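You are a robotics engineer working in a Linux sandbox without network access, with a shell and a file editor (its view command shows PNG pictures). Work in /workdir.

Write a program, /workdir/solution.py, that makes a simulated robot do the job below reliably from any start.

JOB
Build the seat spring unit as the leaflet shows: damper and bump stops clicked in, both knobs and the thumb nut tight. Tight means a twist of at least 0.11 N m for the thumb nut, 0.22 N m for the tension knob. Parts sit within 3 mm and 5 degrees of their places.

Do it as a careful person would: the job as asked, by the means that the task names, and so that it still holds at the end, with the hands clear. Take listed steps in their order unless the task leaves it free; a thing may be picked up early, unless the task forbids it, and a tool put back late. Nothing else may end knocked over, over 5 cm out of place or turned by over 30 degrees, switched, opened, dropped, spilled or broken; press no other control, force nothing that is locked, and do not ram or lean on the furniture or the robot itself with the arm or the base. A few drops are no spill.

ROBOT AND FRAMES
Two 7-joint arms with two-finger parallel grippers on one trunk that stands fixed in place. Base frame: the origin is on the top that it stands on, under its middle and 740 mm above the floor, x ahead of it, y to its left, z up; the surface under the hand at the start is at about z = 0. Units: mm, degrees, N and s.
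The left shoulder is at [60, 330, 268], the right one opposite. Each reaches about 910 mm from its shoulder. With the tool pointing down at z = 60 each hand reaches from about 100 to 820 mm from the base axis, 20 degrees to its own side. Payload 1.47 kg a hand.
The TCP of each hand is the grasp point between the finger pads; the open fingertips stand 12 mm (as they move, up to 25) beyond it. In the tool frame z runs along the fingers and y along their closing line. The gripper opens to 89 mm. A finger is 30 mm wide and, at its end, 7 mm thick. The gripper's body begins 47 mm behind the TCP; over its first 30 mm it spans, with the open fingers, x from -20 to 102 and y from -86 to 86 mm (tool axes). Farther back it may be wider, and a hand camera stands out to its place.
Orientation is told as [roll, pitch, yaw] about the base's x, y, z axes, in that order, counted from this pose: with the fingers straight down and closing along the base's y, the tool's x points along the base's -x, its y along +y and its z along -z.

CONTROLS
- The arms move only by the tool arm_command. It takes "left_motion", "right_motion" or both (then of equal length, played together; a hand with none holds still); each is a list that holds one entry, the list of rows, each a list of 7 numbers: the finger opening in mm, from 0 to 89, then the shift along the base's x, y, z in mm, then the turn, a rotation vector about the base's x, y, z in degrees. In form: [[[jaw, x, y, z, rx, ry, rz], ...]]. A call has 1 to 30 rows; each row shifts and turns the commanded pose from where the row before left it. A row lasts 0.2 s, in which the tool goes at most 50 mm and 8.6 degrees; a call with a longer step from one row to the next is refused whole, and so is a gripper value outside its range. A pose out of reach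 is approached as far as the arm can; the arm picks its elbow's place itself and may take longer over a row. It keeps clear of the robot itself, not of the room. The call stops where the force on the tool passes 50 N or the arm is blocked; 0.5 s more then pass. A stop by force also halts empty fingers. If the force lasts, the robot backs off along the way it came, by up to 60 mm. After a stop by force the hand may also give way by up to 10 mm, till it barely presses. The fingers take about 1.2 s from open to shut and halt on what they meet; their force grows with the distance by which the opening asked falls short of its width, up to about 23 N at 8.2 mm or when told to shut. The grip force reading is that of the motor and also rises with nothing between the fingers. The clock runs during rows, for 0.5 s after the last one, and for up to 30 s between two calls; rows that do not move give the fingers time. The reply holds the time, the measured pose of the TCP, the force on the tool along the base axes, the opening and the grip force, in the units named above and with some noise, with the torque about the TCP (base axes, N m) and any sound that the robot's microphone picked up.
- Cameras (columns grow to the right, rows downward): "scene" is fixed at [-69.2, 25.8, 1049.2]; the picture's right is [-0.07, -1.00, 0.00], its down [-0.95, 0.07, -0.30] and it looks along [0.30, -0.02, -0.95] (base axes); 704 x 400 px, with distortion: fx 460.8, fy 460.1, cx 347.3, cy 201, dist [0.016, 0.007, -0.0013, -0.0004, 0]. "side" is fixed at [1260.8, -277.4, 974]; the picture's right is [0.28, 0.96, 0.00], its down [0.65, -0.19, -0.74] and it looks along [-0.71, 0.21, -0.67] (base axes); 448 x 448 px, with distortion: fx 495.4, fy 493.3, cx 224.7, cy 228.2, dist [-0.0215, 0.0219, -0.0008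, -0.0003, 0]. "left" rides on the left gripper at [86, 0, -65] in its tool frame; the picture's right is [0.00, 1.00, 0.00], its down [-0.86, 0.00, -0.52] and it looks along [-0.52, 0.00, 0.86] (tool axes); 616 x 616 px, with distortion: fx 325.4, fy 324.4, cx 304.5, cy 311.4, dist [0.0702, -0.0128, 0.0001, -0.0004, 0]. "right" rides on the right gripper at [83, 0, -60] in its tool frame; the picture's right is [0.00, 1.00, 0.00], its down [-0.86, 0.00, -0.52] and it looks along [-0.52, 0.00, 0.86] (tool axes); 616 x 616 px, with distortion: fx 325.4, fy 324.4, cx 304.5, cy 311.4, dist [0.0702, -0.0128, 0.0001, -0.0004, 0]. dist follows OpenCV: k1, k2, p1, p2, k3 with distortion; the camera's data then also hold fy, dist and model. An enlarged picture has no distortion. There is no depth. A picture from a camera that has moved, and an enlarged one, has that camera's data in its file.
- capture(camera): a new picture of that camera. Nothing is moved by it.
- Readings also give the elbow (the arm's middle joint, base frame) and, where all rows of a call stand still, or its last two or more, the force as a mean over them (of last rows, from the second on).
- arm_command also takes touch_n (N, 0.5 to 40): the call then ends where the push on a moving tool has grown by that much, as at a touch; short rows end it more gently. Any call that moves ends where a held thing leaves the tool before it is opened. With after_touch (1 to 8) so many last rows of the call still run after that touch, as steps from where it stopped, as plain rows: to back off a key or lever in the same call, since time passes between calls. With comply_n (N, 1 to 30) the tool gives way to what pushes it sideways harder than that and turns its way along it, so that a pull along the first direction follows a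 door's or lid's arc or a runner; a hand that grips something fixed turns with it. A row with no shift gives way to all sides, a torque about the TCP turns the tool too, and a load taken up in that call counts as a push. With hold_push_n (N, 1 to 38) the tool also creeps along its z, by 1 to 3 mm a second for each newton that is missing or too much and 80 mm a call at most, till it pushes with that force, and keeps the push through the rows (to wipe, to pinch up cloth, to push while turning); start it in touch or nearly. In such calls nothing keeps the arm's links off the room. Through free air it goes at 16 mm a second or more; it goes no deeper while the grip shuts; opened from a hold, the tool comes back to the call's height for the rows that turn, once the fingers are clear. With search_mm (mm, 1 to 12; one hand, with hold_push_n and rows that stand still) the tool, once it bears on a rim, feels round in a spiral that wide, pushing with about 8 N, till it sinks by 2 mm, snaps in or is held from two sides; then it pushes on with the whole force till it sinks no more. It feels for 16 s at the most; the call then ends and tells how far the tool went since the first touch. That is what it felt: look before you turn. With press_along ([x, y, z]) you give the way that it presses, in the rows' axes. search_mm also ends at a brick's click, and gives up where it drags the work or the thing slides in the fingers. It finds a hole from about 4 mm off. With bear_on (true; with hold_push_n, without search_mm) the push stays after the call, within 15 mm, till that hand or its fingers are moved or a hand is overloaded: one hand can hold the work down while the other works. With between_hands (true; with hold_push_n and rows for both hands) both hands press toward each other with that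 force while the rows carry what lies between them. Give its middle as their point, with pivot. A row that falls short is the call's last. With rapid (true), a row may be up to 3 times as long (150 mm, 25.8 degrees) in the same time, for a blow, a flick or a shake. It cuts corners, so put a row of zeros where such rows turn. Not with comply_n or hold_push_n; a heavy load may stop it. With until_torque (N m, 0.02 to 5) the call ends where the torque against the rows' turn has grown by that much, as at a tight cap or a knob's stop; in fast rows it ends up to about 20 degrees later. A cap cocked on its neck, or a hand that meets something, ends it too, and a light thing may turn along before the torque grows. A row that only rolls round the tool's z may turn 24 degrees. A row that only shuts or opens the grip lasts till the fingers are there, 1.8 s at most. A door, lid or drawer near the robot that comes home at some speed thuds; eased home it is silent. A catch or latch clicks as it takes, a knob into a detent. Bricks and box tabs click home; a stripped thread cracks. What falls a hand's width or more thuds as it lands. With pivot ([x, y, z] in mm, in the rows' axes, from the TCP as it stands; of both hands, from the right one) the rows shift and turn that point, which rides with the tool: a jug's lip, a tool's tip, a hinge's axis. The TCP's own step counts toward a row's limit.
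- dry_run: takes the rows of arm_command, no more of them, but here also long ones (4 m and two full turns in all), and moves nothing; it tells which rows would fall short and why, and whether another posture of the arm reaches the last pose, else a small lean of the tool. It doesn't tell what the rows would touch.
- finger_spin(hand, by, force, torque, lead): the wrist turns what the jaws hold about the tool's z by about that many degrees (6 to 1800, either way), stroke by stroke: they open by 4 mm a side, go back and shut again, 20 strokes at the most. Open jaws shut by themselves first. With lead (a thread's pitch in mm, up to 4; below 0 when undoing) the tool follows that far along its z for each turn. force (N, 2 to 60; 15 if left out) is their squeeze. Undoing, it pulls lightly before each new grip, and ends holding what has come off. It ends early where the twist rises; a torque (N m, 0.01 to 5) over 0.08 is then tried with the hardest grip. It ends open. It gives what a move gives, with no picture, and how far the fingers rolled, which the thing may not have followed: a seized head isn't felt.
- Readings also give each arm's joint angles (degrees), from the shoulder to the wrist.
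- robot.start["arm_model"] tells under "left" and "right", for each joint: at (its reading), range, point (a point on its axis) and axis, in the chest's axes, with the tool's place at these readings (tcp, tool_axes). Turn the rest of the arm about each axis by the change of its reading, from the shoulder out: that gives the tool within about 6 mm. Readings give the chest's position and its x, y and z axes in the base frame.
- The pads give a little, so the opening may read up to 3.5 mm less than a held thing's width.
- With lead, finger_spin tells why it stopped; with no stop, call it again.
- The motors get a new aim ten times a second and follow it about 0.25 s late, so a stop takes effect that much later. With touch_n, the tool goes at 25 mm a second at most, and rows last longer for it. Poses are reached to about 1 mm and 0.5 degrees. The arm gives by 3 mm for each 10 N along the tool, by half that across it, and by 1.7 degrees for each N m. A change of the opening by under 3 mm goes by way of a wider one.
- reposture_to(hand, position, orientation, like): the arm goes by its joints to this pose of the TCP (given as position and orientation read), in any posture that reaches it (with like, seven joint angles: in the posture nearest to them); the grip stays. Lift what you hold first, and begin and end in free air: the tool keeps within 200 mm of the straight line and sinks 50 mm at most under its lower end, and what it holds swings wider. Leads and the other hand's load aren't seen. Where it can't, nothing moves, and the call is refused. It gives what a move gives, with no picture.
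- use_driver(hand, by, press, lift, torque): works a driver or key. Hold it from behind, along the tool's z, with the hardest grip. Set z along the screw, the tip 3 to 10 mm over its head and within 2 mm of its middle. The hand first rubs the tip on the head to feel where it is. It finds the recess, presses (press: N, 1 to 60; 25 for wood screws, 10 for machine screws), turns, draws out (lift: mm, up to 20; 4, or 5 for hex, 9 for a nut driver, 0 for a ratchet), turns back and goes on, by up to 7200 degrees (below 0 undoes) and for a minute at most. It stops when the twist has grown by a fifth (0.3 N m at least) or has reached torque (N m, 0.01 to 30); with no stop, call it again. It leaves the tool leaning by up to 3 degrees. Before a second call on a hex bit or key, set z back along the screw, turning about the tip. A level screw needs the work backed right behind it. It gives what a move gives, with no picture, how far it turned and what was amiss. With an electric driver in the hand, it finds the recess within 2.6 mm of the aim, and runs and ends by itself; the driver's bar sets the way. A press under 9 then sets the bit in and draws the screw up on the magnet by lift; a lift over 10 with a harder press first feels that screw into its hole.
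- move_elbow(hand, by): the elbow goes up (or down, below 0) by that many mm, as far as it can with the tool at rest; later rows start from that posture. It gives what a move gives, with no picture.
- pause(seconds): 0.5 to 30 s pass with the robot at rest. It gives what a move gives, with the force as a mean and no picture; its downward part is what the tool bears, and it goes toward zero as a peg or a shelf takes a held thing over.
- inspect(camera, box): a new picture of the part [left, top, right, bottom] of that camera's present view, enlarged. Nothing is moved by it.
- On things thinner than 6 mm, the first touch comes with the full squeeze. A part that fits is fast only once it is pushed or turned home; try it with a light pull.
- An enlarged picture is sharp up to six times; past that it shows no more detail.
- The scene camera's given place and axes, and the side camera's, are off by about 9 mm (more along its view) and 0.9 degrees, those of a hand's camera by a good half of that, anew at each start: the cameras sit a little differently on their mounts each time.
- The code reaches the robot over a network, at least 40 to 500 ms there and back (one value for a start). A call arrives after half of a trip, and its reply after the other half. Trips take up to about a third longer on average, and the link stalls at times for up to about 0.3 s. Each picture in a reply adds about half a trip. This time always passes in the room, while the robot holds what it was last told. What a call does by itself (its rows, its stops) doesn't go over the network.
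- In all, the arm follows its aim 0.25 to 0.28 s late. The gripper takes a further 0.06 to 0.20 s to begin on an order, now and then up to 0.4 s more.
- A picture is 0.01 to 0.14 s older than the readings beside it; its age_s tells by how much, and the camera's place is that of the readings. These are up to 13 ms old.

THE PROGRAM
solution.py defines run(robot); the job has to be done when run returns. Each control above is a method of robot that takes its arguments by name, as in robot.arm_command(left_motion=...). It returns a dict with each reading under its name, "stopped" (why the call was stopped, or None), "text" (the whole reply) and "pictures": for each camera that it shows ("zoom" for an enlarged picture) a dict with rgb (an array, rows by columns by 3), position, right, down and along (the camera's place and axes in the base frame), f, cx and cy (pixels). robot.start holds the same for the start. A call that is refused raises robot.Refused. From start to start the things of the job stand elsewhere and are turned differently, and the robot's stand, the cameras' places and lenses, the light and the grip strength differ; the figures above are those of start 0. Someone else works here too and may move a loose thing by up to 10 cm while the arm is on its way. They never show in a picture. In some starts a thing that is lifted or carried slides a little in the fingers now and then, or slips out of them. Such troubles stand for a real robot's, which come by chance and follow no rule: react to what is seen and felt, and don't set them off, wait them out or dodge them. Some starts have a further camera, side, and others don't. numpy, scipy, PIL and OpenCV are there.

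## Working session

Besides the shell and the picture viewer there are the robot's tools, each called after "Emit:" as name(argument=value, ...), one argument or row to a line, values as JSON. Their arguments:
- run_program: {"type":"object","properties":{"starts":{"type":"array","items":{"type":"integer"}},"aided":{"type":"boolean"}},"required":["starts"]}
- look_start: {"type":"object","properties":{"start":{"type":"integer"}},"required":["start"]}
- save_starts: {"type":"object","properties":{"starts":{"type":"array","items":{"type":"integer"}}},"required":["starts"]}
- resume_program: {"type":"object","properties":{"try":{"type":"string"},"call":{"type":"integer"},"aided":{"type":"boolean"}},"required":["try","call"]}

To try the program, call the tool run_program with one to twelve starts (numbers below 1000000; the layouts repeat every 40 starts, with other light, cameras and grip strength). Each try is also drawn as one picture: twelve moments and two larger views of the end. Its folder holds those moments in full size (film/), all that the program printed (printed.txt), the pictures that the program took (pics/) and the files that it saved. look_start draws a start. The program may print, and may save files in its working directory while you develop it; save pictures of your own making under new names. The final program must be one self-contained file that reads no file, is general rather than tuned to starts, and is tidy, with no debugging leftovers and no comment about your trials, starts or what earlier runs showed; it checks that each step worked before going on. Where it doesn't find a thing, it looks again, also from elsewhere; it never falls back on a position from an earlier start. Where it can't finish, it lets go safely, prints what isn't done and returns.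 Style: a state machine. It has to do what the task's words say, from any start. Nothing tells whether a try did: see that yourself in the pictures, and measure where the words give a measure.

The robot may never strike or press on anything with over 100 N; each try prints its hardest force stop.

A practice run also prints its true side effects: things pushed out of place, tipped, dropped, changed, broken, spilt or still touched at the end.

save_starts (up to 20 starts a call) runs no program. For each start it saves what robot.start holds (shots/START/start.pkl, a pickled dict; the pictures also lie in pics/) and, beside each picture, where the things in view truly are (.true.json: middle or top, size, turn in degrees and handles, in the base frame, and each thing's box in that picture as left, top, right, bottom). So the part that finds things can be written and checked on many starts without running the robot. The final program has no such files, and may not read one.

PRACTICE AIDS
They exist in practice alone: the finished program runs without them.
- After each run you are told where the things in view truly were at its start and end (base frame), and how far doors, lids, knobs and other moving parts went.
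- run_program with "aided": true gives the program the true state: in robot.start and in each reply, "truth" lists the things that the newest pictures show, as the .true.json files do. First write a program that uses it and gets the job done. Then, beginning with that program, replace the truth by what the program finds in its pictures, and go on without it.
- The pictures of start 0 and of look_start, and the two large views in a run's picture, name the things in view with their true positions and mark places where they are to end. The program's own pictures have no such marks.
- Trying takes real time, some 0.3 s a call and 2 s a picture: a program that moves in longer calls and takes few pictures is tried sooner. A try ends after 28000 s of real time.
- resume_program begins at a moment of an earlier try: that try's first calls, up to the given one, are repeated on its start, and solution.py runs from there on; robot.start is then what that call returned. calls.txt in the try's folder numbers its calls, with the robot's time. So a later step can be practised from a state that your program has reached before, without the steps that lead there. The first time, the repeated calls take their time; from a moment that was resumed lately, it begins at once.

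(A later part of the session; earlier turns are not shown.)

```bash
cd /workdir; cat src/h_job.py
```

```text
# ---------------------------------------------------------------- the job

PATIENCE = 24  # how many attempts one part gets


class Job:
    """The state machine. Each state is a method that gives the next state, or None at the end."""

    def __init__(self, robot):
        self.things = [Thing("clamp", CLAMP, pose()), Thing("pole", POLE, pose())]
        self.arms = [Arm(robot, name, self.things) for name in HANDS]
        self.arms[0].other, self.arms[1].other = self.arms[::-1]
        self.base = self.part = self.plan = self.goal = None
        self.views, self.blanks, self.attempts = [], [], 0

    def run(self):
        state = self.survey
        while state:
            try:
                state = state()
            except Trouble as trouble:
                note("TROUBLE", state.__name__, str(trouble)[:150])
                print(f"{state.__name__}: {trouble}")
                self.attempts += 1
                state = self.recover if self.base and self.attempts < PATIENCE else self.finish

    # What is known

    def parts(self, kind):
        return [thing for thing in self.things if thing.kind is kind]

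    def open_seats(self, kind):
        return [seat for seat in kind.seats if not any(part.home and part.seat == seat for part in self.parts(kind))]

    def others(self, thing):
        return [other for other in self.things if other is not thing]

    def height_over_seat(self):
        return self.part.pose[2, 3] - self.goal[2, 3]

    def best_viewpoint(self, point, distance):
        """The arm that sees the point best from about this far, and its pose and posture for that; or None."""
        found = [(arm, *viewpoint) for arm in self.arms for viewpoint in [arm.viewpoint(point, distance)] if viewpoint]
        return min(found, key=lambda entry: entry[3] + entry[0].parked)[:3] if found else None

    def close_up(self, arm, part, margin=40):
        return arm.look() if part.kind is BRACKET else arm.look(part.middle, 2 * part.shape.radius + margin)

    # States: getting to know the table

    def survey(self):
        for arm in self.arms:
            arm.lift(max(0, 380 - arm.pose[2, 3]))
        for azimuths in ((-45, -10), (25, 60)):
            for arm, azimuth in itertools.product(self.arms, azimuths):
                arm.swing(arm.around(azimuth, 470, 390, 15))
                self.views.append(arm.look())
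            place = find_base(self.views)
            if place is not None:
                break
        else:
            raise Trouble("the base is nowhere to be seen")
        for arm in self.arms:
            place, _ = calibrate(arm, [view for view in self.views if view.arm is arm], place)
        self.base = Thing("base", BASE, place)
        self.things.append(self.base)
        self.spot_leaflet()
        return self.calibrate_cameras

    def spot_leaflet(self):
        place = find_leaflet(self.views, self.base.pose)
        if place is not None:
            self.things[:] = [thing for thing in self.things if thing.shape is not LEAFLET] + [Thing("leaflet", LEAFLET, place)]
        note("leaflet", None if place is None else (apply(place, 96.5 * X), bearing(place[:, 0])))

    def calibrate_cameras(self):
        for arm in self.arms[::-1]:
            for yaw, along in zip((45, 135, 225, 315), 2 * POSTS):
                point = apply(self.base.pose, [along, 0, 30])
                viewpoint = arm.viewpoint(point, 290, bearing(self.base.pose[:, 0]) + yaw)
                if viewpoint:
                    arm.swing(*viewpoint[:2])
                    self.views.append(arm.look())
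            self.base.pose, support = calibrate(arm, [view for view in self.views if view.arm is arm], self.base.pose)
            note("calibrated", arm.name, round(support, 2), self.base.pose[:3, 3], bearing(self.base.pose[:, 0]))
        self.spot_leaflet()
        return self.take_stock

    def take_stock(self):
        """Looks round, first where a part was last known to be, until all the parts are found."""
        passes = [(self.part.middle, 140, 0.4), (self.part.middle, 320, 0.35)] if self.part else []
        for centre, reach, least in passes + [(self.base.middle, 480, 0.35), (self.base.middle, 750, 0.15)]:
            self.scan(centre, reach)
            self.forget_moved()
            self.spot_things(least)
            missing = [kind.name for kind in LEAFLET_ORDER if len(self.parts(kind)) < len(kind.seats)]
            note("missing", missing, len(self.views))
            if not missing:
                break
        return self.choose

    def forget_moved(self):
        """Forgets the loose things that the views do not show where they were."""
        for thing in [thing for thing in self.things if thing.name in FURNITURE or thing.kind and thing.seat is None]:
            colour, others = thing.kind.colour if thing.kind else FURNITURE[thing.name][1], self.others(thing)
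            top = apply(thing.pose, thing.shape.corners)[:, 2].max()
            views = [view for view in showing(self.views, np.r_[thing.middle[:2], top], others) if view.worth(thing.middle) > 0.5]
            if views and overlap(views, thing.shape, thing.pose, colour, others) < 0.2:
                note("forgot", thing.name, thing.middle)
                self.things[:] = others

    def scan(self, centre, reach):
        """Takes views of what has not yet been seen well of the table, so far round the centre."""
        points = np.c_[GRID[::25, ::25].reshape(-1, 2), np.full(GRID[::25, ::25, 0].size, 30)]
        points = points[(np.linalg.norm((points - centre)[:, :2], axis=1) < reach) & (points[:, 0] > 20)]
        points = points[clearance(self.things, points[:, None], np.zeros(1)) > 10]
        while True:
            for view in self.views:
                points = points[~(view.sees(points, self.things) & (view.worth(points) > 0.5))]
            points = points[np.array([not off_table(self.views, point, self.things) for point in points], bool)]
            if not len(points):
                return
            near = np.linalg.norm(points - points[:, None], axis=2) < 200
            group = points[near[near.sum(1).argmax()]]
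            aim = min(group, key=lambda point: np.linalg.norm(point - group.mean(0)))
            points = points[np.linalg.norm(points - aim, axis=1) > 110]
            viewpoint = self.best_viewpoint(aim, 360)
            if viewpoint:
                arm, tool, joints = viewpoint
                arm.swing(tool, joints)
                self.views.append(arm.look())

    def spot_things(self, least):
        for item in ("rack", BRACKET, "rest", SPRING, CUP, DAMPER, BUFFER, KNOB, STOP, NUT, BUSH):
            found = []
            if item not in FURNITURE:
                count = len(item.seats) - len(self.parts(item))
                blanks = [place for kind, place in self.blanks if kind is item]
                found = find_parts(self.views, item, count, self.things, blanks, least) if count else []
            elif all(thing.name != item for thing in self.things):
                found = [thing for thing in [find_furniture(self.views, item, *FURNITURE[item], self.things)] if thing]
            for thing in found:
                thing.sure &= self.part is None
                note("found" if self.part is None else "again", thing.name, thing.middle, round(thing.tilt), round(getattr(thing, "score", 0), 2))
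            self.things += found

    def look_over(self):
        """Finds out how a part lies, from two sides."""
        part = self.part
        core = apply(part.pose, part.kind.core)
        viewpoint = self.best_viewpoint(core, 300 if part.kind is BRACKET else 250)
        if not viewpoint:
            self.blanks.append((part.kind, core))
            return self.search
        arm, tool, joints = viewpoint
        arm.grip(WIDE)
        arm.swing(tool, joints)
        views = [self.close_up(arm, part, 90)]
        viewpoint = arm.viewpoint(core, 250, bearing(-tool[:, 0]) + 120)
        if viewpoint:
            arm.swing(*viewpoint[:2])
            views.append(self.close_up(arm, part, 90))
        if part.kind is BRACKET:
            place, score = examine_bracket(views, part.pose, self.others(part))
        else:
            place, score = examine(views, part.kind, core, self.others(part), True)
        if score < 0.4:
            note("look_over failed", score)
            self.blanks.append((part.kind, core))
            return self.search
        note("look_over", part.name, apply(place, part.shape.middle), round(angle_between(place[:3, 2], Z)), round(bearing(place[:3, 2])), score)
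        part.pose, part.sure = place, True
        return self.choose

    def search(self):
        """Forgets where the part was, and all the old views."""
        self.things[:] = self.others(self.part) if self.part and not self.part.home else self.things
        self.views, self.plan = [], None
        self.attempts += 1
        for arm in self.arms:
            arm.grip(WIDE)
        return self.take_stock if self.attempts < PATIENCE else self.finish

    # States: one part

    def choose(self):
        """Picks the next part in the leaflet's order, and the way to handle it."""
        kind = next((kind for kind in LEAFLET_ORDER if self.open_seats(kind)), None)
        parts = [part for part in self.parts(kind) if not part.home] if kind else []
        self.attempts += 1
        if not kind or self.attempts > PATIENCE:
            return self.finish
        if not parts:
            print(f"a {kind.name} is missing")
            self.part, self.blanks = None, []
            self.attempts += 5
            return self.search
        begun = [part for part in parts if part.seat is not None]
        doubtful = [part for part in parts if not part.sure]
        if begun:
            plans = [(plan_regrip(self.arms, begun[0]), begun[0])]
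        elif doubtful:
            self.part = doubtful[0]
            return self.look_over
        else:
            plans = [(make_plan(self.arms, part, self.base, self.open_seats(kind)), part) for part in parts]
        plans = [pair for pair in plans if pair[0]]
        if not plans:
            print(f"no way to take the {kind.name}")
            self.part = parts[0]
            self.attempts += 5
            return self.search
        self.plan, self.part = min(plans, key=lambda pair: pair[0].cost + 4 * (pair[0].seat is None))
        self.part.pose = self.plan.pick.tool @ self.plan.pinch.before
        note("plan", kind.name, self.plan.arm.name, self.plan.seat, round(self.plan.cost, 1), "lean", round(angle_between(self.plan.pinch.hold[:3, 2], -Z)), "drop", self.plan.place.drop)
        return self.approach

    def approach(self):
        """Hovers over the part and makes sure that it is still there."""
        plan, part, arm = self.plan, self.part, self.plan.arm
        arm.grip(plan.pinch.width + GAP)
        hover = shifted(plan.pick.tool, plan.pick.rise * Z)
        arm.swing(hover, plan.pick.joints)
        if part.seat is not None:
            return self.pick
        view, things = self.close_up(arm, part), self.others(part)
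        spread = [4, 4, 0, 0, 0, 10 * (part.tilt > 10 or part.kind in (KNOB, BRACKET))]
        if part.kind is BRACKET and part.pose[2, 3] > 1:
            spread = [3, 3, 2, 3, 3, 2]
        place, score = judged([view], part.kind, slid(view, part.shape, part.pose, things, 10)[0], things, spread)
        note("seen", place[:3, 3], place[:3, 3] - part.pose[:3, 3], round(angle_between(place[:3, 2], Z)), round(score, 2))
        if score < 0.5:
            part.sure = False
            return self.search
        part.pose = place
        plan.pick = pick_station(arm, part, plan.pinch, place[None])
        return self.pick if plan.pick else self.choose

    def pick(self):
        plan, part, arm = self.plan, self.part, self.plan.arm
        arm.glide(shifted(plan.pick.tool, min(plan.pick.rise, 55) * Z))
        if not arm.glide(plan.pick.tool, touch_n=6) and arm.pose[2, 3] > plan.pick.tool[2, 3] + 2:
            raise Trouble(f"the fingers met something on the way to the {part.name}")
        arm.aim = arm.aim if arm.stopped else plan.pick.tool
        arm.settle((1, 1, 1))
        if part.seat is not None and part.kind in THREADS:
            return self.tighten
        arm.grip(0)
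        note("gripped", arm.width, arm.force)
        if abs(arm.width - plan.pinch.width + 1) > 3.5:
            raise Trouble(f"the fingers did not close on the {part.name} as they should")
        miss = apply(inverse(arm.pose), plan.pick.tool[:3, 3])
        arm.load, arm.hold, arm.sounds = part, shifted(plan.pinch.hold, miss * [1, 0, 1]), ""
        part.pose = arm.pose @ arm.hold
        if part.seat is not None:
            return self.insert
        if not arm.lift(plan.pick.rise):
            raise Trouble(f"the {part.name} is stuck")
        return self.carry

    def carry(self):
        """Takes the part to just above its place, and measures there how it sits in the fingers."""
        plan, part, arm = self.plan, self.part, self.plan.arm
        arm.swing(shifted(plan.place.tool, plan.place.rise * Z), plan.place.joints)
        self.goal = plan.place.tool @ plan.pinch.hold
        view = self.close_up(arm, part, 40)
        hold, support = find_hold(view, part.kind, arm.hold, [])
        note("held", (hold - arm.hold)[:3, 3], turn_between(arm.hold, hold), round(support, 2), arm.width)
        if support > 0.4:
            arm.hold, part.pose = hold, arm.pose @ hold
        if np.linalg.norm(turn_between(arm.hold, plan.pinch.hold)) > 8:
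            return self.adapt
        return self.set_down if plan.seat is None else self.line_up

    def adapt(self):
        """Finds a new way to the seat, or else to the table, for the part as it now sits in the fingers."""
        plan, part, arm = self.plan, self.part, self.plan.arm
        pinch = Pinch(arm.hold, plan.pinch.width, 0)
        place = plan.seat is not None and seat_station(arm, part, pinch, self.base, plan.seat)
        if not place:
            plan.seat, place = None, table_station(arm, part, pinch, [arm])
        note("adapt", plan.seat, place and place.cost)
        self.attempts += 1
        if not place or self.attempts > PATIENCE:
            return self.finish
        plan.pinch, plan.place = pinch, place
        return self.carry

    def set_down(self):
        arm = self.plan.arm
        arm.glide(shifted(self.goal, 12 * Z) @ inverse(arm.hold))
        arm.lift(-13, 2, touch_n=3)
        self.part.pose = shifted(arm.pose @ arm.hold, -self.height_over_seat() * Z)
        self.let_go()
        return self.choose

    def let_go(self):
        plan, arm = self.plan, self.plan.arm
        arm.load = None
        arm.grip(plan.pinch.width + GAP)
        arm.lift(plan.place.tool[2, 3] + plan.place.rise - arm.pose[2, 3])

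    def line_up(self):
        """Brings the part to just above its hole, post or rod."""
        plan, part, arm = self.plan, self.part, self.plan.arm
        place = refit_base(arm.look(), self.base.pose, assembly(self.things), self.things)
        change = place @ inverse(self.base.pose)
        note("base", place[:3, 3] - self.base.pose[:3, 3], turn_between(self.base.pose, place)[2].round(2))
        if abs(place - self.base.pose).max() > 4 or abs(turn_between(self.base.pose, place)[2]) > 2:
            for thing in assembly(self.things):
                thing.pose = change @ thing.pose
            return self.adapt
        self.goal = change @ self.goal
        if not arm.glide(shifted(self.goal, (part.kind.entry + 6 - self.goal[2, 3]) * Z) @ inverse(arm.hold)):
            raise Trouble(f"the {part.name} met something")
        arm.settle()
        note("over", (part.pose - self.goal)[:3, 3], turn_between(self.goal, part.pose))
        return self.insert

    def lower(self, end):
        """Lowers the part till it is so high over its seat or gets no further; tells whether it got there."""
        arm = self.plan.arm
        for _ in range(5):
            before = self.height_over_seat()
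            arm.lift(end - before - 1, 3 if before - end < 45 else 40, touch_n=9)
            note("down", (part_ := self.part.pose - self.goal)[:3, 3], arm.force, bool(arm.stopped), arm.sounds)
            if self.height_over_seat() < end + 1:
                return True
            if before - self.height_over_seat() < 0.7:
                break
        return False

    def insert(self):
        """Lowers the part into or over its counterpart, feeling for the way in where it bears on the rim."""
        plan, part, arm = self.plan, self.part, self.plan.arm
        kind = part.kind
        end = THREADS[kind][2] if kind in THREADS else plan.place.drop
        if not self.lower(end) and "snap" not in arm.sounds and not (kind in CLICKING and part.pose[2, 3] < kind.entry - 4):
            if self.height_over_seat() > end + 2.5:
                arm.play(arm.still(2), hold_push_n=10, search_mm=4, press_along=[0, 0, -1])
                arm.aim = arm.pose
                note("searched", (part.pose - self.goal)[:3, 3], arm.force, arm.stopped, arm.sounds)
                self.lower(end)
        if part.pose[2, 3] > kind.entry - 2.5:
            raise Trouble(f"the {part.name} does not go in")
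        return self.click if kind in CLICKING else self.release

    def click(self):
        """Pushes the part home; where no click is heard, a light pull tells whether it is fast."""
        arm = self.plan.arm
        for force in (18, 28):
            if "snap" not in arm.sounds:
                arm.lift(-self.height_over_seat() - 0.4 * force, 2, touch_n=force)
                note("pushed", (self.part.pose - self.goal)[:3, 3], arm.force, bool(arm.stopped), arm.sounds)
        if "snap" not in arm.sounds and arm.lift(5, 1, touch_n=4):
            raise Trouble(f"the {self.part.name} has not clicked in")
        self.part.fast = True
        return self.release

    def release(self):
        self.let_go()
        self.part.seat = self.plan.seat
        self.part.pose = shifted(self.goal, THREADS[self.part.kind][2] * Z) if self.part.kind in THREADS else self.goal
        return self.check

    def check(self):
        """Looks whether the part sits where it should."""
        part, arm = self.part, self.plan.arm
        kind, things = part.kind, self.others(part)
        view = self.close_up(arm, part)
        spread = [0.5, 0.5, 4, 0, 0, 10 if kind is KNOB else 0.5 * (kind is BRACKET)]
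        place, score = judged([view], kind, part.pose, things, spread, (5, 3, 2, 1.2, 0.8))
        note("check", place[:3, 3] - part.pose[:3, 3], round(score, 2))
        if score < 0.3:
            part.seat, part.fast = None, False
            return self.search
        rise = (place - part.pose)[2, 3]
        part.pose = shifted(place, (part.pose - place)[:3, 3] * [1, 1, abs(rise) < (5.5 if kind in (SPRING, KNOB) else 3)])
        part.home = part.pose[2, 3] < kind.height + 3 and (part.fast or kind not in (*CLICKING, *THREADS))
        if part.home:
            self.attempts = 0
        return self.choose

    def tighten(self):
        """Screws the knob or the nut down until the twist shows that it is tight."""
        plan, part, arm = self.plan, self.part, self.plan.arm
        pitch, tight, _ = THREADS[part.kind]
        start = arm.pose[2, 3]
        for _ in range(6):
            arm.call("finger_spin", hand=arm.name, by=1800, torque=tight + 0.13, lead=pitch)
            note("spin", (arm.pose - plan.pick.tool)[:3, 3], arm.text.split("chest axes")[1][55:].replace("\n", " | "))
            if "stopped:" in arm.text:
                break
        part.fast = "rose to the torque" in arm.text
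        part.pose = shifted(part.pose, max(arm.pose[2, 3] - start, part.kind.height - part.pose[2, 3]) * Z)
        arm.aim, arm.jaw = arm.pose, arm.width
        self.let_go()
        part.pose = part.pose @ pose(turn=bearing((inverse(part.pose) @ arm.pose @ plan.pinch.hold)[:, 0]) * Z)
        return self.check

    # States: when something went wrong, and at the end

    def recover(self):
        """Backs the hand out; goes on with the part if it is still in the fingers, or else looks for it."""
        if not self.plan:
            return self.search
        plan, arm = self.plan, self.plan.arm
        arm.aim = arm.pose
        if not arm.load:
            arm.grip(min(max(arm.width, plan.pinch.width) + GAP, WIDE))
        if not arm.parked:
            hover = plan.place.tool[2, 3] + plan.place.rise if arm.load else 150
            arm.lift(max(hover - arm.pose[2, 3], 0))
        if arm.load:
            return self.carry
        if plan.seat is not None and np.linalg.norm((self.part.pose - plan.place.tool @ plan.pinch.hold)[:2, 3]) < 12:
            self.goal = plan.place.tool @ plan.pinch.hold
            return self.release  # it may have fallen into its place
        return self.search

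    def finish(self):
        """Puts back what a hand still holds, takes the arms away and tells what is not done."""
        for arm in self.arms:
            try:
                if arm.load:
                    arm.swing(shifted(self.plan.pick.tool, self.plan.pick.rise * Z), self.plan.pick.joints)
                    arm.glide(self.plan.pick.tool, touch_n=4)
                    arm.load = None
                    arm.grip(self.plan.pinch.width + GAP)
                    arm.lift(self.plan.pick.rise)
                arm.park()
            except Trouble as trouble:
                print(trouble)
        for kind in LEAFLET_ORDER:
            if self.open_seats(kind):
                print(f"not done: {len(self.open_seats(kind))} x {kind.name}")


def run(robot):
    Job(robot).run()
```

```bash
cd /workdir; cat src/a_head.py src/b_shapes.py src/c_parts.py
```

```text
"""Builds the seat spring unit with two arms, as a state machine.

Lengths are in mm, angles in degrees, forces in N; poses are 4x4 matrices in the base frame.
"""
import functools
import heapq
import itertools
from dataclasses import dataclass, field

import cv2
import numpy as np
from scipy.spatial.transform import Rotation

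HANDS = ("left", "right")
X, Y, Z = np.eye(3)


class Trouble(Exception):
    """A step did not work out; the state machine decides how to go on."""


class Declined(Trouble):
    """The robot would not make a move."""


# ---------------------------------------------------------------- poses

def unit(v):
    return v / np.maximum(np.linalg.norm(v, axis=-1, keepdims=True), 1e-9)


def pose(place=(0, 0, 0), turn=(0, 0, 0)):
    """The pose with this place and this rotation vector."""
    m = np.eye(4)
    m[:3, :3] = cv2.Rodrigues(np.radians(np.array(turn, float)))[0]
    m[:3, 3] = place
    return m


def apply(m, points):
    return np.asarray(points) @ m[:3, :3].T + m[:3, 3]


def inverse(m):
    return np.linalg.inv(m)


def shifted(m, by):
    return pose(by) @ m


def turn_between(a, b):
    """The rotation vector, in base axes, that turns pose a into pose b."""
    return Rotation.from_matrix(b[:3, :3] @ a[:3, :3].T).as_rotvec(degrees=True)


def angle_between(u, v):
    return float(np.degrees(np.arccos(np.clip(unit(u) @ unit(v), -1, 1))))


def bearing(v):
    return float(np.degrees(np.arctan2(v[1], v[0])))


def wrap(angle, period=360):
    return (angle + period / 2) % period - period / 2


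def tool_pose(place, yaw, pitch=0.0, roll=0.0):
    """The tool pose for an orientation as the robot tells it."""
    m = pose(place)
    m[:3, :3] = Rotation.from_euler("xyz", [roll, pitch, yaw], degrees=True).as_matrix() * [-1, 1, -1]
    return m


# ---------------------------------------------------------------- solids

def polygon_distance(corners, points):
    """Signed distance of 2-D points from a polygon, below 0 inside."""
    side = np.roll(corners, -1, 0) - corners
    dx, dy = points[:, :1] - corners[:, 0], points[:, 1:] - corners[:, 1]
    share = np.clip((dx * side[:, 0] + dy * side[:, 1]) / (side ** 2).sum(1), 0, 1)
    gap = np.sqrt(((dx - share * side[:, 0]) ** 2 + (dy - share * side[:, 1]) ** 2).min(1))
    straddles = (dy >= 0) != (dy >= side[:, 1])
    crosses = straddles & ((dx * side[:, 1] - dy * side[:, 0] < 0) == (side[:, 1] > 0))
    return np.where(crosses.sum(1) % 2, -gap, gap)


def circle(radius, x=0.0, count=32):
    a = np.arange(count) * 2 * np.pi / count
    return np.c_[x + radius * np.cos(a), radius * np.sin(a)]


def plate(length, width, corner=0.0):
    """The anticlockwise outline of a rectangle, with its corners cut off."""
    x, y = length / 2, width / 2
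    half = [(x, -y + corner), (x, y - corner), (x - corner, y), (-x + corner, y)] if corner else [(x, -y), (x, y)]
    return np.r_[half, -np.array(half)]


def line_points(a, b, step):
    count = int(np.ceil(np.linalg.norm(b - a) / step))
    share = (np.arange(count)[:, None] + 0.5) / count
    return np.c_[a + share * (b - a), np.tile(unit(b - a), (count, 1))]


class Turned:
    """A solid of revolution, from its anticlockwise (radius, height) profile, with its axis at x."""

    def __init__(self, profile, x=0.0, sides=True):
        self.profile, self.origin, self.sides = np.array(profile, float), x * X, sides
        self.run = np.roll(self.profile, -1, 0) - self.profile
        self.normals = unit(self.run[:, ::-1] * [1, -1])
        (_, bottom), (radius, top) = self.profile.min(0), self.profile.max(0)
        self.low, self.high = np.array([x - radius, -radius, bottom]), np.array([x + radius, radius, top])
        self.section = self.profile.copy()
        self.section[self.profile[:, 0] == 0, 0] = -radius
        rings = [np.c_[circle(r, x, 24), np.full(24, h)] for r, h in self.profile]
        self.hulls = [np.r_[a, b] for a, b, (out, _) in zip(rings, rings[1:], self.normals) if out > 0.05]

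    def distance(self, points):
        p = points - self.origin
        return polygon_distance(self.section, np.c_[np.hypot(p[:, 0], p[:, 1]), p[:, 2]])

    def edges(self, eye, step):
        """Points with their tangents on the rims and flanks that an eye at this place may see."""
        eye = eye - self.origin
        far, toward = np.hypot(*eye[:2]) + 1e-6, np.arctan2(eye[1], eye[0])
        found = []
        for k, (r, h) in enumerate(self.profile):
            if r == 0:
                continue
            count = max(12, int(2 * np.pi * r / step))
            a = (np.arange(count) + 0.5) * 2 * np.pi / count
            facing = self.normals[[k - 1, k]] @ np.array([far * np.cos(a) - r, np.full(count, eye[2] - h)])
            a = a[(facing > 0).any(0)] + toward
            found.append(np.c_[r * np.cos(a), r * np.sin(a), h + 0 * a, -np.sin(a), np.cos(a), 0 * a])
            out, up = self.normals[k]
            grazing = (out * r - up * (eye[2] - h)) / (out * far) if out > 0.05 else 2
            if abs(grazing) < 1 and self.sides:
                for a in toward + np.array([-1, 1]) * np.arccos(grazing):
                    lift = np.array([[np.cos(a), np.sin(a), 0], Z])
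                    found.append(line_points(self.profile[k] @ lift, (self.profile[k] + self.run[k]) @ lift, step))
        return np.vstack(found) + np.r_[self.origin, 0, 0, 0]


class Slab:
    """A flat solid between two heights: an anticlockwise outline, less the holes in it."""

    def __init__(self, outline, bottom, top, holes=()):
        self.outline, self.holes = np.array(outline, float), holes
        self.low, self.high = np.r_[self.outline.min(0), bottom], np.r_[self.outline.max(0), top]
        ring = np.vstack([np.linspace(a, b, int(np.linalg.norm(b - a) / 25) + 1, endpoint=False)
                          for a, b in zip(self.outline, np.roll(self.outline, -1, 0))])
        levels = np.linspace(bottom, top, int((top - bottom) / 25) + 2)
        self.hulls = [np.vstack([np.c_[ring, np.full(len(ring), level)] for level in levels])]

    def distance(self, points):
        flat = polygon_distance(self.outline, points[:, :2])
        for hole in self.holes:
            flat = np.maximum(flat, -polygon_distance(hole, points[:, :2]))
        both = np.c_[flat, np.maximum(self.low[2] - points[:, 2], points[:, 2] - self.high[2])]
        return np.linalg.norm(np.maximum(both, 0), axis=1) + np.minimum(both.max(1), 0)

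    def edges(self, eye, step):
        found = []
        for ring in (self.outline, *(hole[::-1] for hole in self.holes)):
            closed = np.r_[ring, ring[:1]]
            run = np.diff(closed, axis=0)
            length = np.r_[0, np.cumsum(np.linalg.norm(run, axis=1))]
            count = max(12, int(length[-1] / step))
            at = (np.arange(count) + 0.5) * length[-1] / count
            flat = np.c_[np.interp(at, length, closed[:, 0]), np.interp(at, length, closed[:, 1])]
            way = unit(run)[np.searchsorted(length, at) - 1]
            wall_seen = ((eye[:2] - flat) * way[:, ::-1]) @ [1, -1] > 0
            for height, face_seen in ((self.low[2], eye[2] < self.low[2]), (self.high[2], eye[2] > self.high[2])):
                found.append(np.c_[flat, height + 0 * at, way, 0 * at][wall_seen | face_seen])
        return np.vstack(found)


class Shape:
    """Solids that form one rigid thing."""

    def __init__(self, *solids):
        self.solids = solids
        self.low, self.high = np.min([s.low for s in solids], 0), np.max([s.high for s in solids], 0)
        self.middle, self.radius = (self.low + self.high) / 2, np.linalg.norm(self.high - self.low) / 2
        self.hulls = [hull for solid in solids for hull in solid.hulls]
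        self.corners = np.array(list(itertools.product(*zip(self.low, self.high))))

    def distance(self, points, limit):
        """Signed distance of the points from the shape; it is not worked out beyond the limit."""
        gap = np.full(len(points), float(limit))
        for solid in self.solids:
            near = np.flatnonzero(((points > solid.low - limit) & (points < solid.high + limit)).all(1))
            if len(near):
                gap[near] = np.minimum(gap[near], solid.distance(points[near]))
        return gap

    def hides(self, points, eye):
        """Which of the points this shape hides from the eye."""
        way, far = unit(eye - points) + 1e-9, np.linalg.norm(eye - points, axis=1)
        hidden = np.zeros(len(points), bool)
        for solid in self.solids:
            bounds = (np.array([solid.low, solid.high])[:, None] - points) / way
            enter, leave = np.maximum(bounds.min(0).max(1), 0), np.minimum(bounds.max(0).min(1), far)
            near = np.flatnonzero((leave > enter) & ~hidden)
            if len(near):
                steps = enter[near, None] + (leave - enter)[near, None] * np.linspace(0.12, 0.98, 16) ** 2
                samples = points[near, None] + steps[..., None] * way[near, None]
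                hidden[near] = (solid.distance(samples.reshape(-1, 3)).reshape(len(near), -1) < -0.12).any(1)
        return hidden

    def edges(self, eye, step):
        found = np.vstack([solid.edges(eye, step) for solid in self.solids])
        return found[~self.hides(found[:, :3], eye)]

    def pieces(self):
        return [Shape(solid) for solid in self.solids]

    def spheres(self):
        """Small spheres (x, y, z, radius) along the shape's rims and flanks."""
        eyes = 1000 * np.array([(1, 0, 1), (-1, 0, -1), (0, 1, 1), (0, -1, -1)])
        points = np.vstack([solid.edges(eye, 4)[:, :3] for solid in self.solids for eye in eyes])
        points = points[np.unique(np.round(points / (self.radius / 12 + 5)), axis=0, return_index=True)[1]]
        return np.c_[points, np.full(len(points), 0.5)]


# ---------------------------------------------------------------- the things of the job

PLATE_TOP, POST_X, POST_TOP, STOP_X, ROD_TOP = 12, 100, 127, 48, 122
POST = [(0, PLATE_TOP), (5, PLATE_TOP), (5, POST_TOP - 1.5), (4, POST_TOP), (0, POST_TOP)]
BOSS = [(3.6, 5), (8.8, 5), (8.8, 24), (3.6, 24)]
STAR = circle(1, count=48) * (20.8 + 1.6 * np.cos(np.arange(48) * np.pi / 4))[:, None]

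BASE = Shape(Slab(plate(280, 100, 12), 0, PLATE_TOP, [circle(4.5, STOP_X), circle(4.5, -STOP_X)]),
             Turned(POST, POST_X), Turned(POST, -POST_X),
             Turned([(13.5, PLATE_TOP), (19, PLATE_TOP), (19, 26), (15.5, 26), (13.5, 24)]))
RACK = Shape(Slab(plate(164, 104, 4), 0, 18))
REST = Shape(Slab(plate(124, 14), 0, 12), *(Slab(plate(14, 56) + (x, 0), 0, 12) for x in (-69, 69)))
LEAFLET = Shape(Slab([(0, 0), (193, 0), (151, 265)], -210, 210))
BOARD, BOARD_IN_LEAFLET = Shape(Slab(plate(302, 420) + (154, 0), -3, 0)), pose(turn=60 * Z) @ pose(turn=-90 * X)
COLUMN = Shape(Turned([(0, 0), (64, 0), (64, 10), (48, 12), (50, 170), (75, 230), (75, 330), (0, 330)]))
CLAMP = Shape(Turned([(0, 0), (50, 0), (50, 65), (35, 90), (0, 90)]), Slab(plate(200, 56) - (20, 0), 85, 120))
POLE = Shape(Turned([(0, 0), (35, 0), (35, 1200), (0, 1200)], -20))


@dataclass(frozen=True)
class Kind:
    """A kind of part. Its frame lies in the middle of its lower end, with z up as it is mounted."""
    name: str
    colour: str
    shape: Shape
    tilts: tuple  # how far it is tilted in the ways that it can lie other than upright
    band: tuple  # where the fingers take it: from and to which height, and how wide it is there
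    seats: tuple  # how far along the base its places are
    height: float  # how high above the table it sits when mounted
    entry: float  # the height at which it meets its hole, post or rod

    @property
    def core(self):
        """The middle of that piece of it which has its colour."""
        return 27 * Z if self.colour == "blue" else self.shape.middle


def turned(*profile):
    return Shape(Turned(profile))


POSTS = (POST_X, -POST_X)
DAMPER = Kind("damper", "blue",
              turned((0, 0), (12, 0), (13, 1.3), (13, 52), (10, 55), (5, 55), (5, 74), (9, 74), (9, 77), (4, 77),
                     (4, 108), (3, 110), (0, 110)), (90,), (1, 52, 26), (0,), PLATE_TOP, 26)
STOP = Kind("bump stop", "black",
            turned((0, 0), (2.8, 0), (4, 1.6), (4, 8.5), (12, 8.5), (12, 28.5), (8, 45), (5, 47), (0, 47)),
            (90, 180), (8.5, 28.5, 24), (STOP_X, -STOP_X), 3.5, PLATE_TOP)
CUP = Kind("spring cup", "yellow", turned((5.7, 0), (25, 0), (25, 5), (15, 5), (15, 16), (12, 19), (5.7, 19)),
           (133, 180), (5, 16, 30), POSTS, PLATE_TOP, POST_TOP)
SPRING = Kind("spring", "red", turned((16, 0), (21.7, 0), (21.7, 72), (16, 72)),
              (90,), (0, 72, 44), POSTS, 17, POST_TOP)
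BRACKET = Kind("bracket", "green",
               Shape(Slab(plate(256, 48, 10), 0, 5, [circle(10.4, POST_X), circle(10.4, -POST_X), circle(4.6)]),
                     Turned(BOSS, STOP_X), Turned(BOSS, -STOP_X)), (), (0, 5, 48), (0,), 89, ROD_TOP)
BUSH = Kind("guide bush", "white",
            turned((5.8, 0), (8.7, 0), (9.9, 1.8), (9.9, 14), (15, 14), (15, 27), (14, 28), (5.8, 28)),
            (68, 90, 180), (14, 27, 30), POSTS, 80, POST_TOP)
KNOB = Kind("tension knob", "black",
            Shape(Turned([(5.8, 0), (10, 0), (10, 12), (5.8, 12)]), Slab(STAR, 12, 21.7),
                  Turned([(6, 21.7), (6.3, 21.7), (6, 23)])), (45, 180), (12, 22, 39), POSTS, 108, POST_TOP)
BUFFER = Kind("rubber buffer", "orange",
              turned((4.6, 1), (5.6, 0), (12, 0), (14, 2), (14, 10), (12, 12), (5.6, 12), (4.6, 11)),
              (90,), (1, 11.5, 28), (0,), 94, ROD_TOP)
NUT = Kind("thumb nut", "yellow", turned((4.4, 0), (9, 0), (9, 5), (14.1, 5), (14.1, 17), (4.4, 17)),
           (45, 90, 180), (5, 17, 28), (0,), 106, ROD_TOP)
LEAFLET_ORDER = (DAMPER, STOP, CUP, SPRING, BRACKET, BUSH, KNOB, BUFFER, NUT)
FURNITURE = {"rack": (RACK, "white"), "rest": (REST, "wood")}
CLICKING = (DAMPER, STOP)
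THREADS = {KNOB: (1.5, 0.22, 9.5), NUT: (1.25, 0.11, 7.5)}  # pitch, twist in N m that counts as tight, length


@dataclass(eq=False)
class Thing:
    name: str
    shape: Shape
    pose: np.ndarray
    kind: Kind = None
    seat: float = None  # how far along the base it sits, once it is on its post or in its hole
    fast: bool = False  # whether it has clicked in or is screwed tight
    home: bool = False  # whether it is all the way there, and fast if it has to be
    sure: bool = False  # whether it is known well enough how it lies

    @property
    def middle(self):
        return apply(self.pose, self.shape.middle)

    @property
    def tilt(self):
        return angle_between(self.pose[:3, 2], Z)

    def hides(self, points, eye):
        back = inverse(self.pose)
        return self.shape.hides(apply(back, points), apply(back, eye))


def clearance(things, centres, radii, limit=30):
    """For each set of spheres, how far it keeps from the things; it is not worked out beyond the limit."""
    points, reach = centres.reshape(-1, 3), limit + radii.max()
    gap = np.full(len(points), reach)
    for thing in things:
        corners = apply(thing.pose, thing.shape.corners)
        near = np.flatnonzero(((points > corners.min(0) - reach) & (points < corners.max(0) + reach)).all(1))
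        if len(near):
            gap[near] = np.minimum(gap[near], thing.shape.distance(apply(inverse(thing.pose), points[near]), reach))
    return np.minimum((gap.reshape(centres.shape[:-1]) - radii).min(-1), limit)
```

```bash
cd /workdir; cat src/d_view.py
```

```text
# ---------------------------------------------------------------- pictures

HUES = dict(red=(-12, 12, 0.4), orange=(14, 31, 0.5), wood=(30, 41, 0.3), yellow=(36, 66, 0.5), green=(110, 160, 0.25),
            blue=(200, 240, 0.3))


class View:
    """A picture from an arm's camera, with the tool's pose at that moment."""

    def __init__(self, picture, arm):
        self.rgb, self.arm, self.tool = np.ascontiguousarray(picture["rgb"]), arm, arm.pose
        self.hand = np.r_[finger_spheres(arm.width), hand_spheres(arm.width)]
        self.focal = np.array([picture["f"], picture.get("fy", picture["f"])])
        self.centre = np.array([picture["cx"], picture["cy"]]) - 0.5
        self.dist = np.array(picture.get("dist", np.zeros(5)), float)
        self.size = np.array(self.rgb.shape[1::-1])
        self.blurred = {}

    @property
    def pose(self):
        return self.tool @ self.arm.mount

    @property
    def eye(self):
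        return self.pose[:3, 3]

    def behind_hand(self, points):
        """Which of the points the hand hides."""
        eye = self.arm.mount[:3, 3]
        sight, centres = apply(inverse(self.tool), points) - eye, self.hand[:, :3] - eye
        far = np.linalg.norm(sight, axis=1)[:, None]
        along = np.clip(sight @ centres.T / far, 0, far)
        return ((centres ** 2).sum(1) - 2 * along * (sight @ centres.T) / far + along ** 2 < self.hand[:, 3] ** 2).any(1)

    def pixels(self, local):
        """Where points, given in the camera's frame, lie in the picture."""
        x, y = np.moveaxis(np.clip(local[..., :2] / np.maximum(local[..., 2:], 1e-3), -1.6, 1.6), -1, 0)
        k1, k2, p1, p2, k3 = self.dist
        r = x * x + y * y
        gain = 1 + r * (k1 + r * (k2 + r * k3))
        bent = [x * gain + 2 * p1 * x * y + p2 * (r + 2 * x * x), y * gain + p1 * (r + 2 * y * y) + 2 * p2 * x * y]
        return np.stack(bent, -1) * self.focal + self.centre

    def project(self, points):
        return self.pixels(apply(inverse(self.pose), points))

    def shows(self, pixels, margin=1):
        return ((pixels >= margin) & (pixels <= self.size - 1 - margin)).all(-1)

    def rays(self, pixels):
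        matrix = np.array([[self.focal[0], 0, self.centre[0]], [0, self.focal[1], self.centre[1]], [0, 0, 1]])
        flat = cv2.undistortPoints(np.array(pixels, float).reshape(-1, 1, 2), matrix, self.dist)[:, 0]
        return unit(np.c_[flat, np.ones(len(flat))] @ self.pose[:3, :3].T)

    def on_level(self, pixels, height):
        """The points at this height that the pixels show."""
        rays = self.rays(pixels)
        return self.eye + rays * ((height - self.eye[2]) / np.minimum(rays[:, 2:], -0.05))

    def scale(self, point):
        """Pixels per mm at this point."""
        return self.focal[0] / max(apply(inverse(self.pose), point)[2], 20)

    def worth(self, points):
        """Pixels per mm of the table at these points, in the way in which it is foreshortened."""
        sight = self.eye - points
        return self.focal[0] * sight[..., 2] / (sight ** 2).sum(-1)

    def sees(self, points, things):
        """Which of the points lie in the picture and are hidden neither by the hand nor by one of the things."""
        seen = self.shows(self.project(points), 12) & ~self.behind_hand(points)
        for thing in things:
            seen[seen] = ~thing.hides(points[seen], self.eye)
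        return seen

    def silhouette(self, shape, place, mask=None):
        """Marks the pixels that the shape covers."""
        mask = np.zeros(self.rgb.shape[:2], np.uint8) if mask is None else mask
        for hull in shape.hulls:
            local = apply(inverse(self.pose) @ place, hull)
            if (local[:, 2] > 10).sum() > 2:
                corners = cv2.convexHull(np.round(8 * self.pixels(local[local[:, 2] > 10])).astype(np.int32))
                cv2.fillConvexPoly(mask, corners, 1, shift=3)
        return mask

    def free(self, things=()):
        """Marks the pixels that neither the hand nor one of the things covers."""
        mask = np.zeros(self.rgb.shape[:2], np.uint8)
        for thing in things:
            self.silhouette(thing.shape, thing.pose, mask)
        return (cv2.dilate(mask, np.ones((5, 5))) == 0) & self.past_hand

    def past_hand(self):
        coarse = np.stack(np.meshgrid(*(np.arange(3.5, size, 8) for size in self.size)), -1)
        hidden = self.behind_hand(self.eye + 300 * self.rays(coarse)).reshape(coarse.shape[:2]).astype(np.uint8)
        return cv2.resize(cv2.dilate(hidden, np.ones((3, 3))), tuple(self.size), interpolation=cv2.INTER_NEAREST) == 0

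    def hsv(self):
        """Hue, saturation and brightness, with the table's colour as grey of brightness 1."""
        smooth = cv2.GaussianBlur(self.rgb.astype(np.float32), (0, 0), max(0.6, self.focal[0] / 1000))
        hue, saturation, value = cv2.split(cv2.cvtColor(smooth / np.float32(self.arm.white), cv2.COLOR_RGB2HSV))
        table = value[(saturation < 0.05) & (value > 90) & (value < 225) & self.free(self.arm.things)]
        return wrap(hue - 150) + 150, saturation, value / (np.median(table) if len(table) > 3000 else 145)

    def coloured(self, colour):
        """Marks the pixels that have this colour."""
        hue, saturation, value = self.hsv
        if colour == "white":
            return (saturation < 0.25) & (value > 1.2)
        if colour == "black":
            plate_shows = ~self.free([thing for thing in self.arm.things if thing.shape is BASE]) & self.past_hand
            plate_value = np.median(value[plate_shows]) if plate_shows.any() else 0
            return (saturation < 0.25) & (value < np.where(plate_shows, 0.7 * plate_value, 0.62))
        low, high, least = HUES[colour]
        return (hue > low) & (hue < high) & (saturation > least - 0.2 * (value > 1.45)) & (value > 0.15)

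    def sample(self, pixels, blur):
        """The picture's colours at these pixels, on a scale that makes dark and bright edges alike."""
        blur = 2 ** (round(2 * np.log2(max(blur, 0.7))) / 2)
        if blur not in self.blurred:
            self.blurred[blur] = np.log(cv2.GaussianBlur(self.rgb.astype(np.float32), (0, 0), blur) + 40)
        grid = np.asarray(pixels, np.float32).reshape(len(pixels), -1, 2)
        colours = cv2.remap(self.blurred[blur], grid, None, cv2.INTER_LINEAR, borderMode=cv2.BORDER_REPLICATE)
        return colours.reshape(*pixels.shape[:-1], 3)


class Outline:
    """The edges that a shape shows in one view, and the picture's edges that answer to them."""

    def __init__(self, view, shape, place, screens=(), step=None):
        self.view = view
        self.scale = view.scale(apply(place, shape.middle))
        edges = shape.edges(apply(inverse(place), view.eye), step or max(shape.radius / 45, 1.5 / self.scale))
        points = apply(place, edges[:, :3])
        pixels = view.project(points)
        along = view.project(points + 0.2 * edges[:, 3:] @ place[:3, :3].T) - pixels
        keep = view.shows(pixels, 3) & ~view.behind_hand(points)
        for screen in screens:
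            keep[keep] = ~screen.hides(points[keep], view.eye)
        self.share_seen = keep.mean() if len(keep) else 0.0
        self.points, self.pixels, self.normals = edges[keep, :3], pixels[keep], unit(along[keep, ::-1] * [1, -1])

    def contrast(self, pixels, blur):
        """How strongly the colour changes across the model's edges, if they lay at these pixels (0 to 1)."""
        across = self.normals[:, None] * max(blur, 0.8)
        change = self.view.sample(pixels + across, blur) - self.view.sample(pixels - across, blur)
        change = np.linalg.norm(change, axis=-1)
        return change / (change + 0.2)

    def best_shift(self, reach):
        """The shift in the picture, of up to so many mm, that lays the outline on the most edges."""
        shift, span = np.zeros(2), reach * self.scale
        while True:
            pitch = max(span / 10, 0.5)
            steps = np.arange(-span, span + 1e-6, pitch)
            tries = shift + np.stack(np.meshgrid(steps, steps), -1).reshape(-1, 2)
            shift = tries[self.contrast(self.pixels[:, None] + tries, 0.6 * pitch).mean(0).argmax()]
            span = 2 * pitch
            if pitch < max(0.3 * self.scale, 0.6):
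                return shift

    def match(self, reach):
        """Finds for each point the likeliest edge within so many mm; gives its offset and its strength."""
        span = max(reach * self.scale, 2.5)
        steps = np.linspace(-span, span, 25)
        blur = max(span / 10, 0.1 * self.scale)
        strength = self.contrast(self.pixels[:, None] + steps[:, None] * self.normals[:, None], blur)
        before, here, after = strength[:, :-2], strength[:, 1:-1], strength[:, 2:]
        worth = here * (here >= before) * (here > after) * np.exp(-1.5 * (steps[1:-1] / span) ** 2)
        best = np.arange(len(worth)), worth.argmax(1)
        bend = np.minimum(before[best] - 2 * here[best] + after[best], -1e-6)
        nudge = np.clip(0.5 * (before[best] - after[best]) / bend, -0.5, 0.5)
        return steps[1:-1][best[1]] + nudge * (steps[1] - steps[0]), here[best] * (worth[best] > 0)


def align(views, shape, model, spread, reaches, screens=(), start=0.0):
    """Fits parameters so that the shape's edges lie on those in the views.

    model(x, view) gives the shape's pose. `spread` tells how far each parameter may be from its start. Gives the
    parameters and how well the edges are borne out, from 0 to 1.
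    """
    spread = np.array(spread, float)
    start = start + 0 * spread
    x, support = start.copy(), 0.0
    for reach in reaches:
        found = []
        for view in views:
            outline = Outline(view, shape, model(x, view), screens)
            if len(outline.points) >= 8:
                found.append((outline, *outline.match(reach)))
        if not found:
            return x, 0.0

        def misses(x):
            parts = []
            for outline, offset, _ in found:
                pixels = outline.view.project(apply(model(x, outline.view), outline.points))
                parts.append((((pixels - outline.pixels) * outline.normals).sum(1) - offset) / outline.scale)
            return np.concatenate(parts)

        strength = np.concatenate([s for _, _, s in found])
        grain = np.concatenate([np.full(len(s), 0.08 + 0.3 / o.scale) for o, _, s in found])
        miss = misses(x)
        slopes = np.stack([(misses(x + 1e-3 * d) - miss) / 1e-3 for d in np.diag(spread)], 1)
        change = np.zeros(len(x))
        for width in np.geomspace(1, 0.25, 6) * reach:
            left = miss + slopes @ change
            weight = strength ** 2 / (1 + (left / np.maximum(width, grain)) ** 2) ** 2 / grain ** 2
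            change = -np.linalg.solve((slopes.T * weight) @ slopes + np.eye(len(x)),
                                      (slopes.T * weight) @ miss + (x - start) / spread)
        x = x + change * spread
        support = float(np.mean((abs(miss + slopes @ change) < 2.5 * grain) * np.minimum(strength / 0.25, 1)))
    return x, support
```

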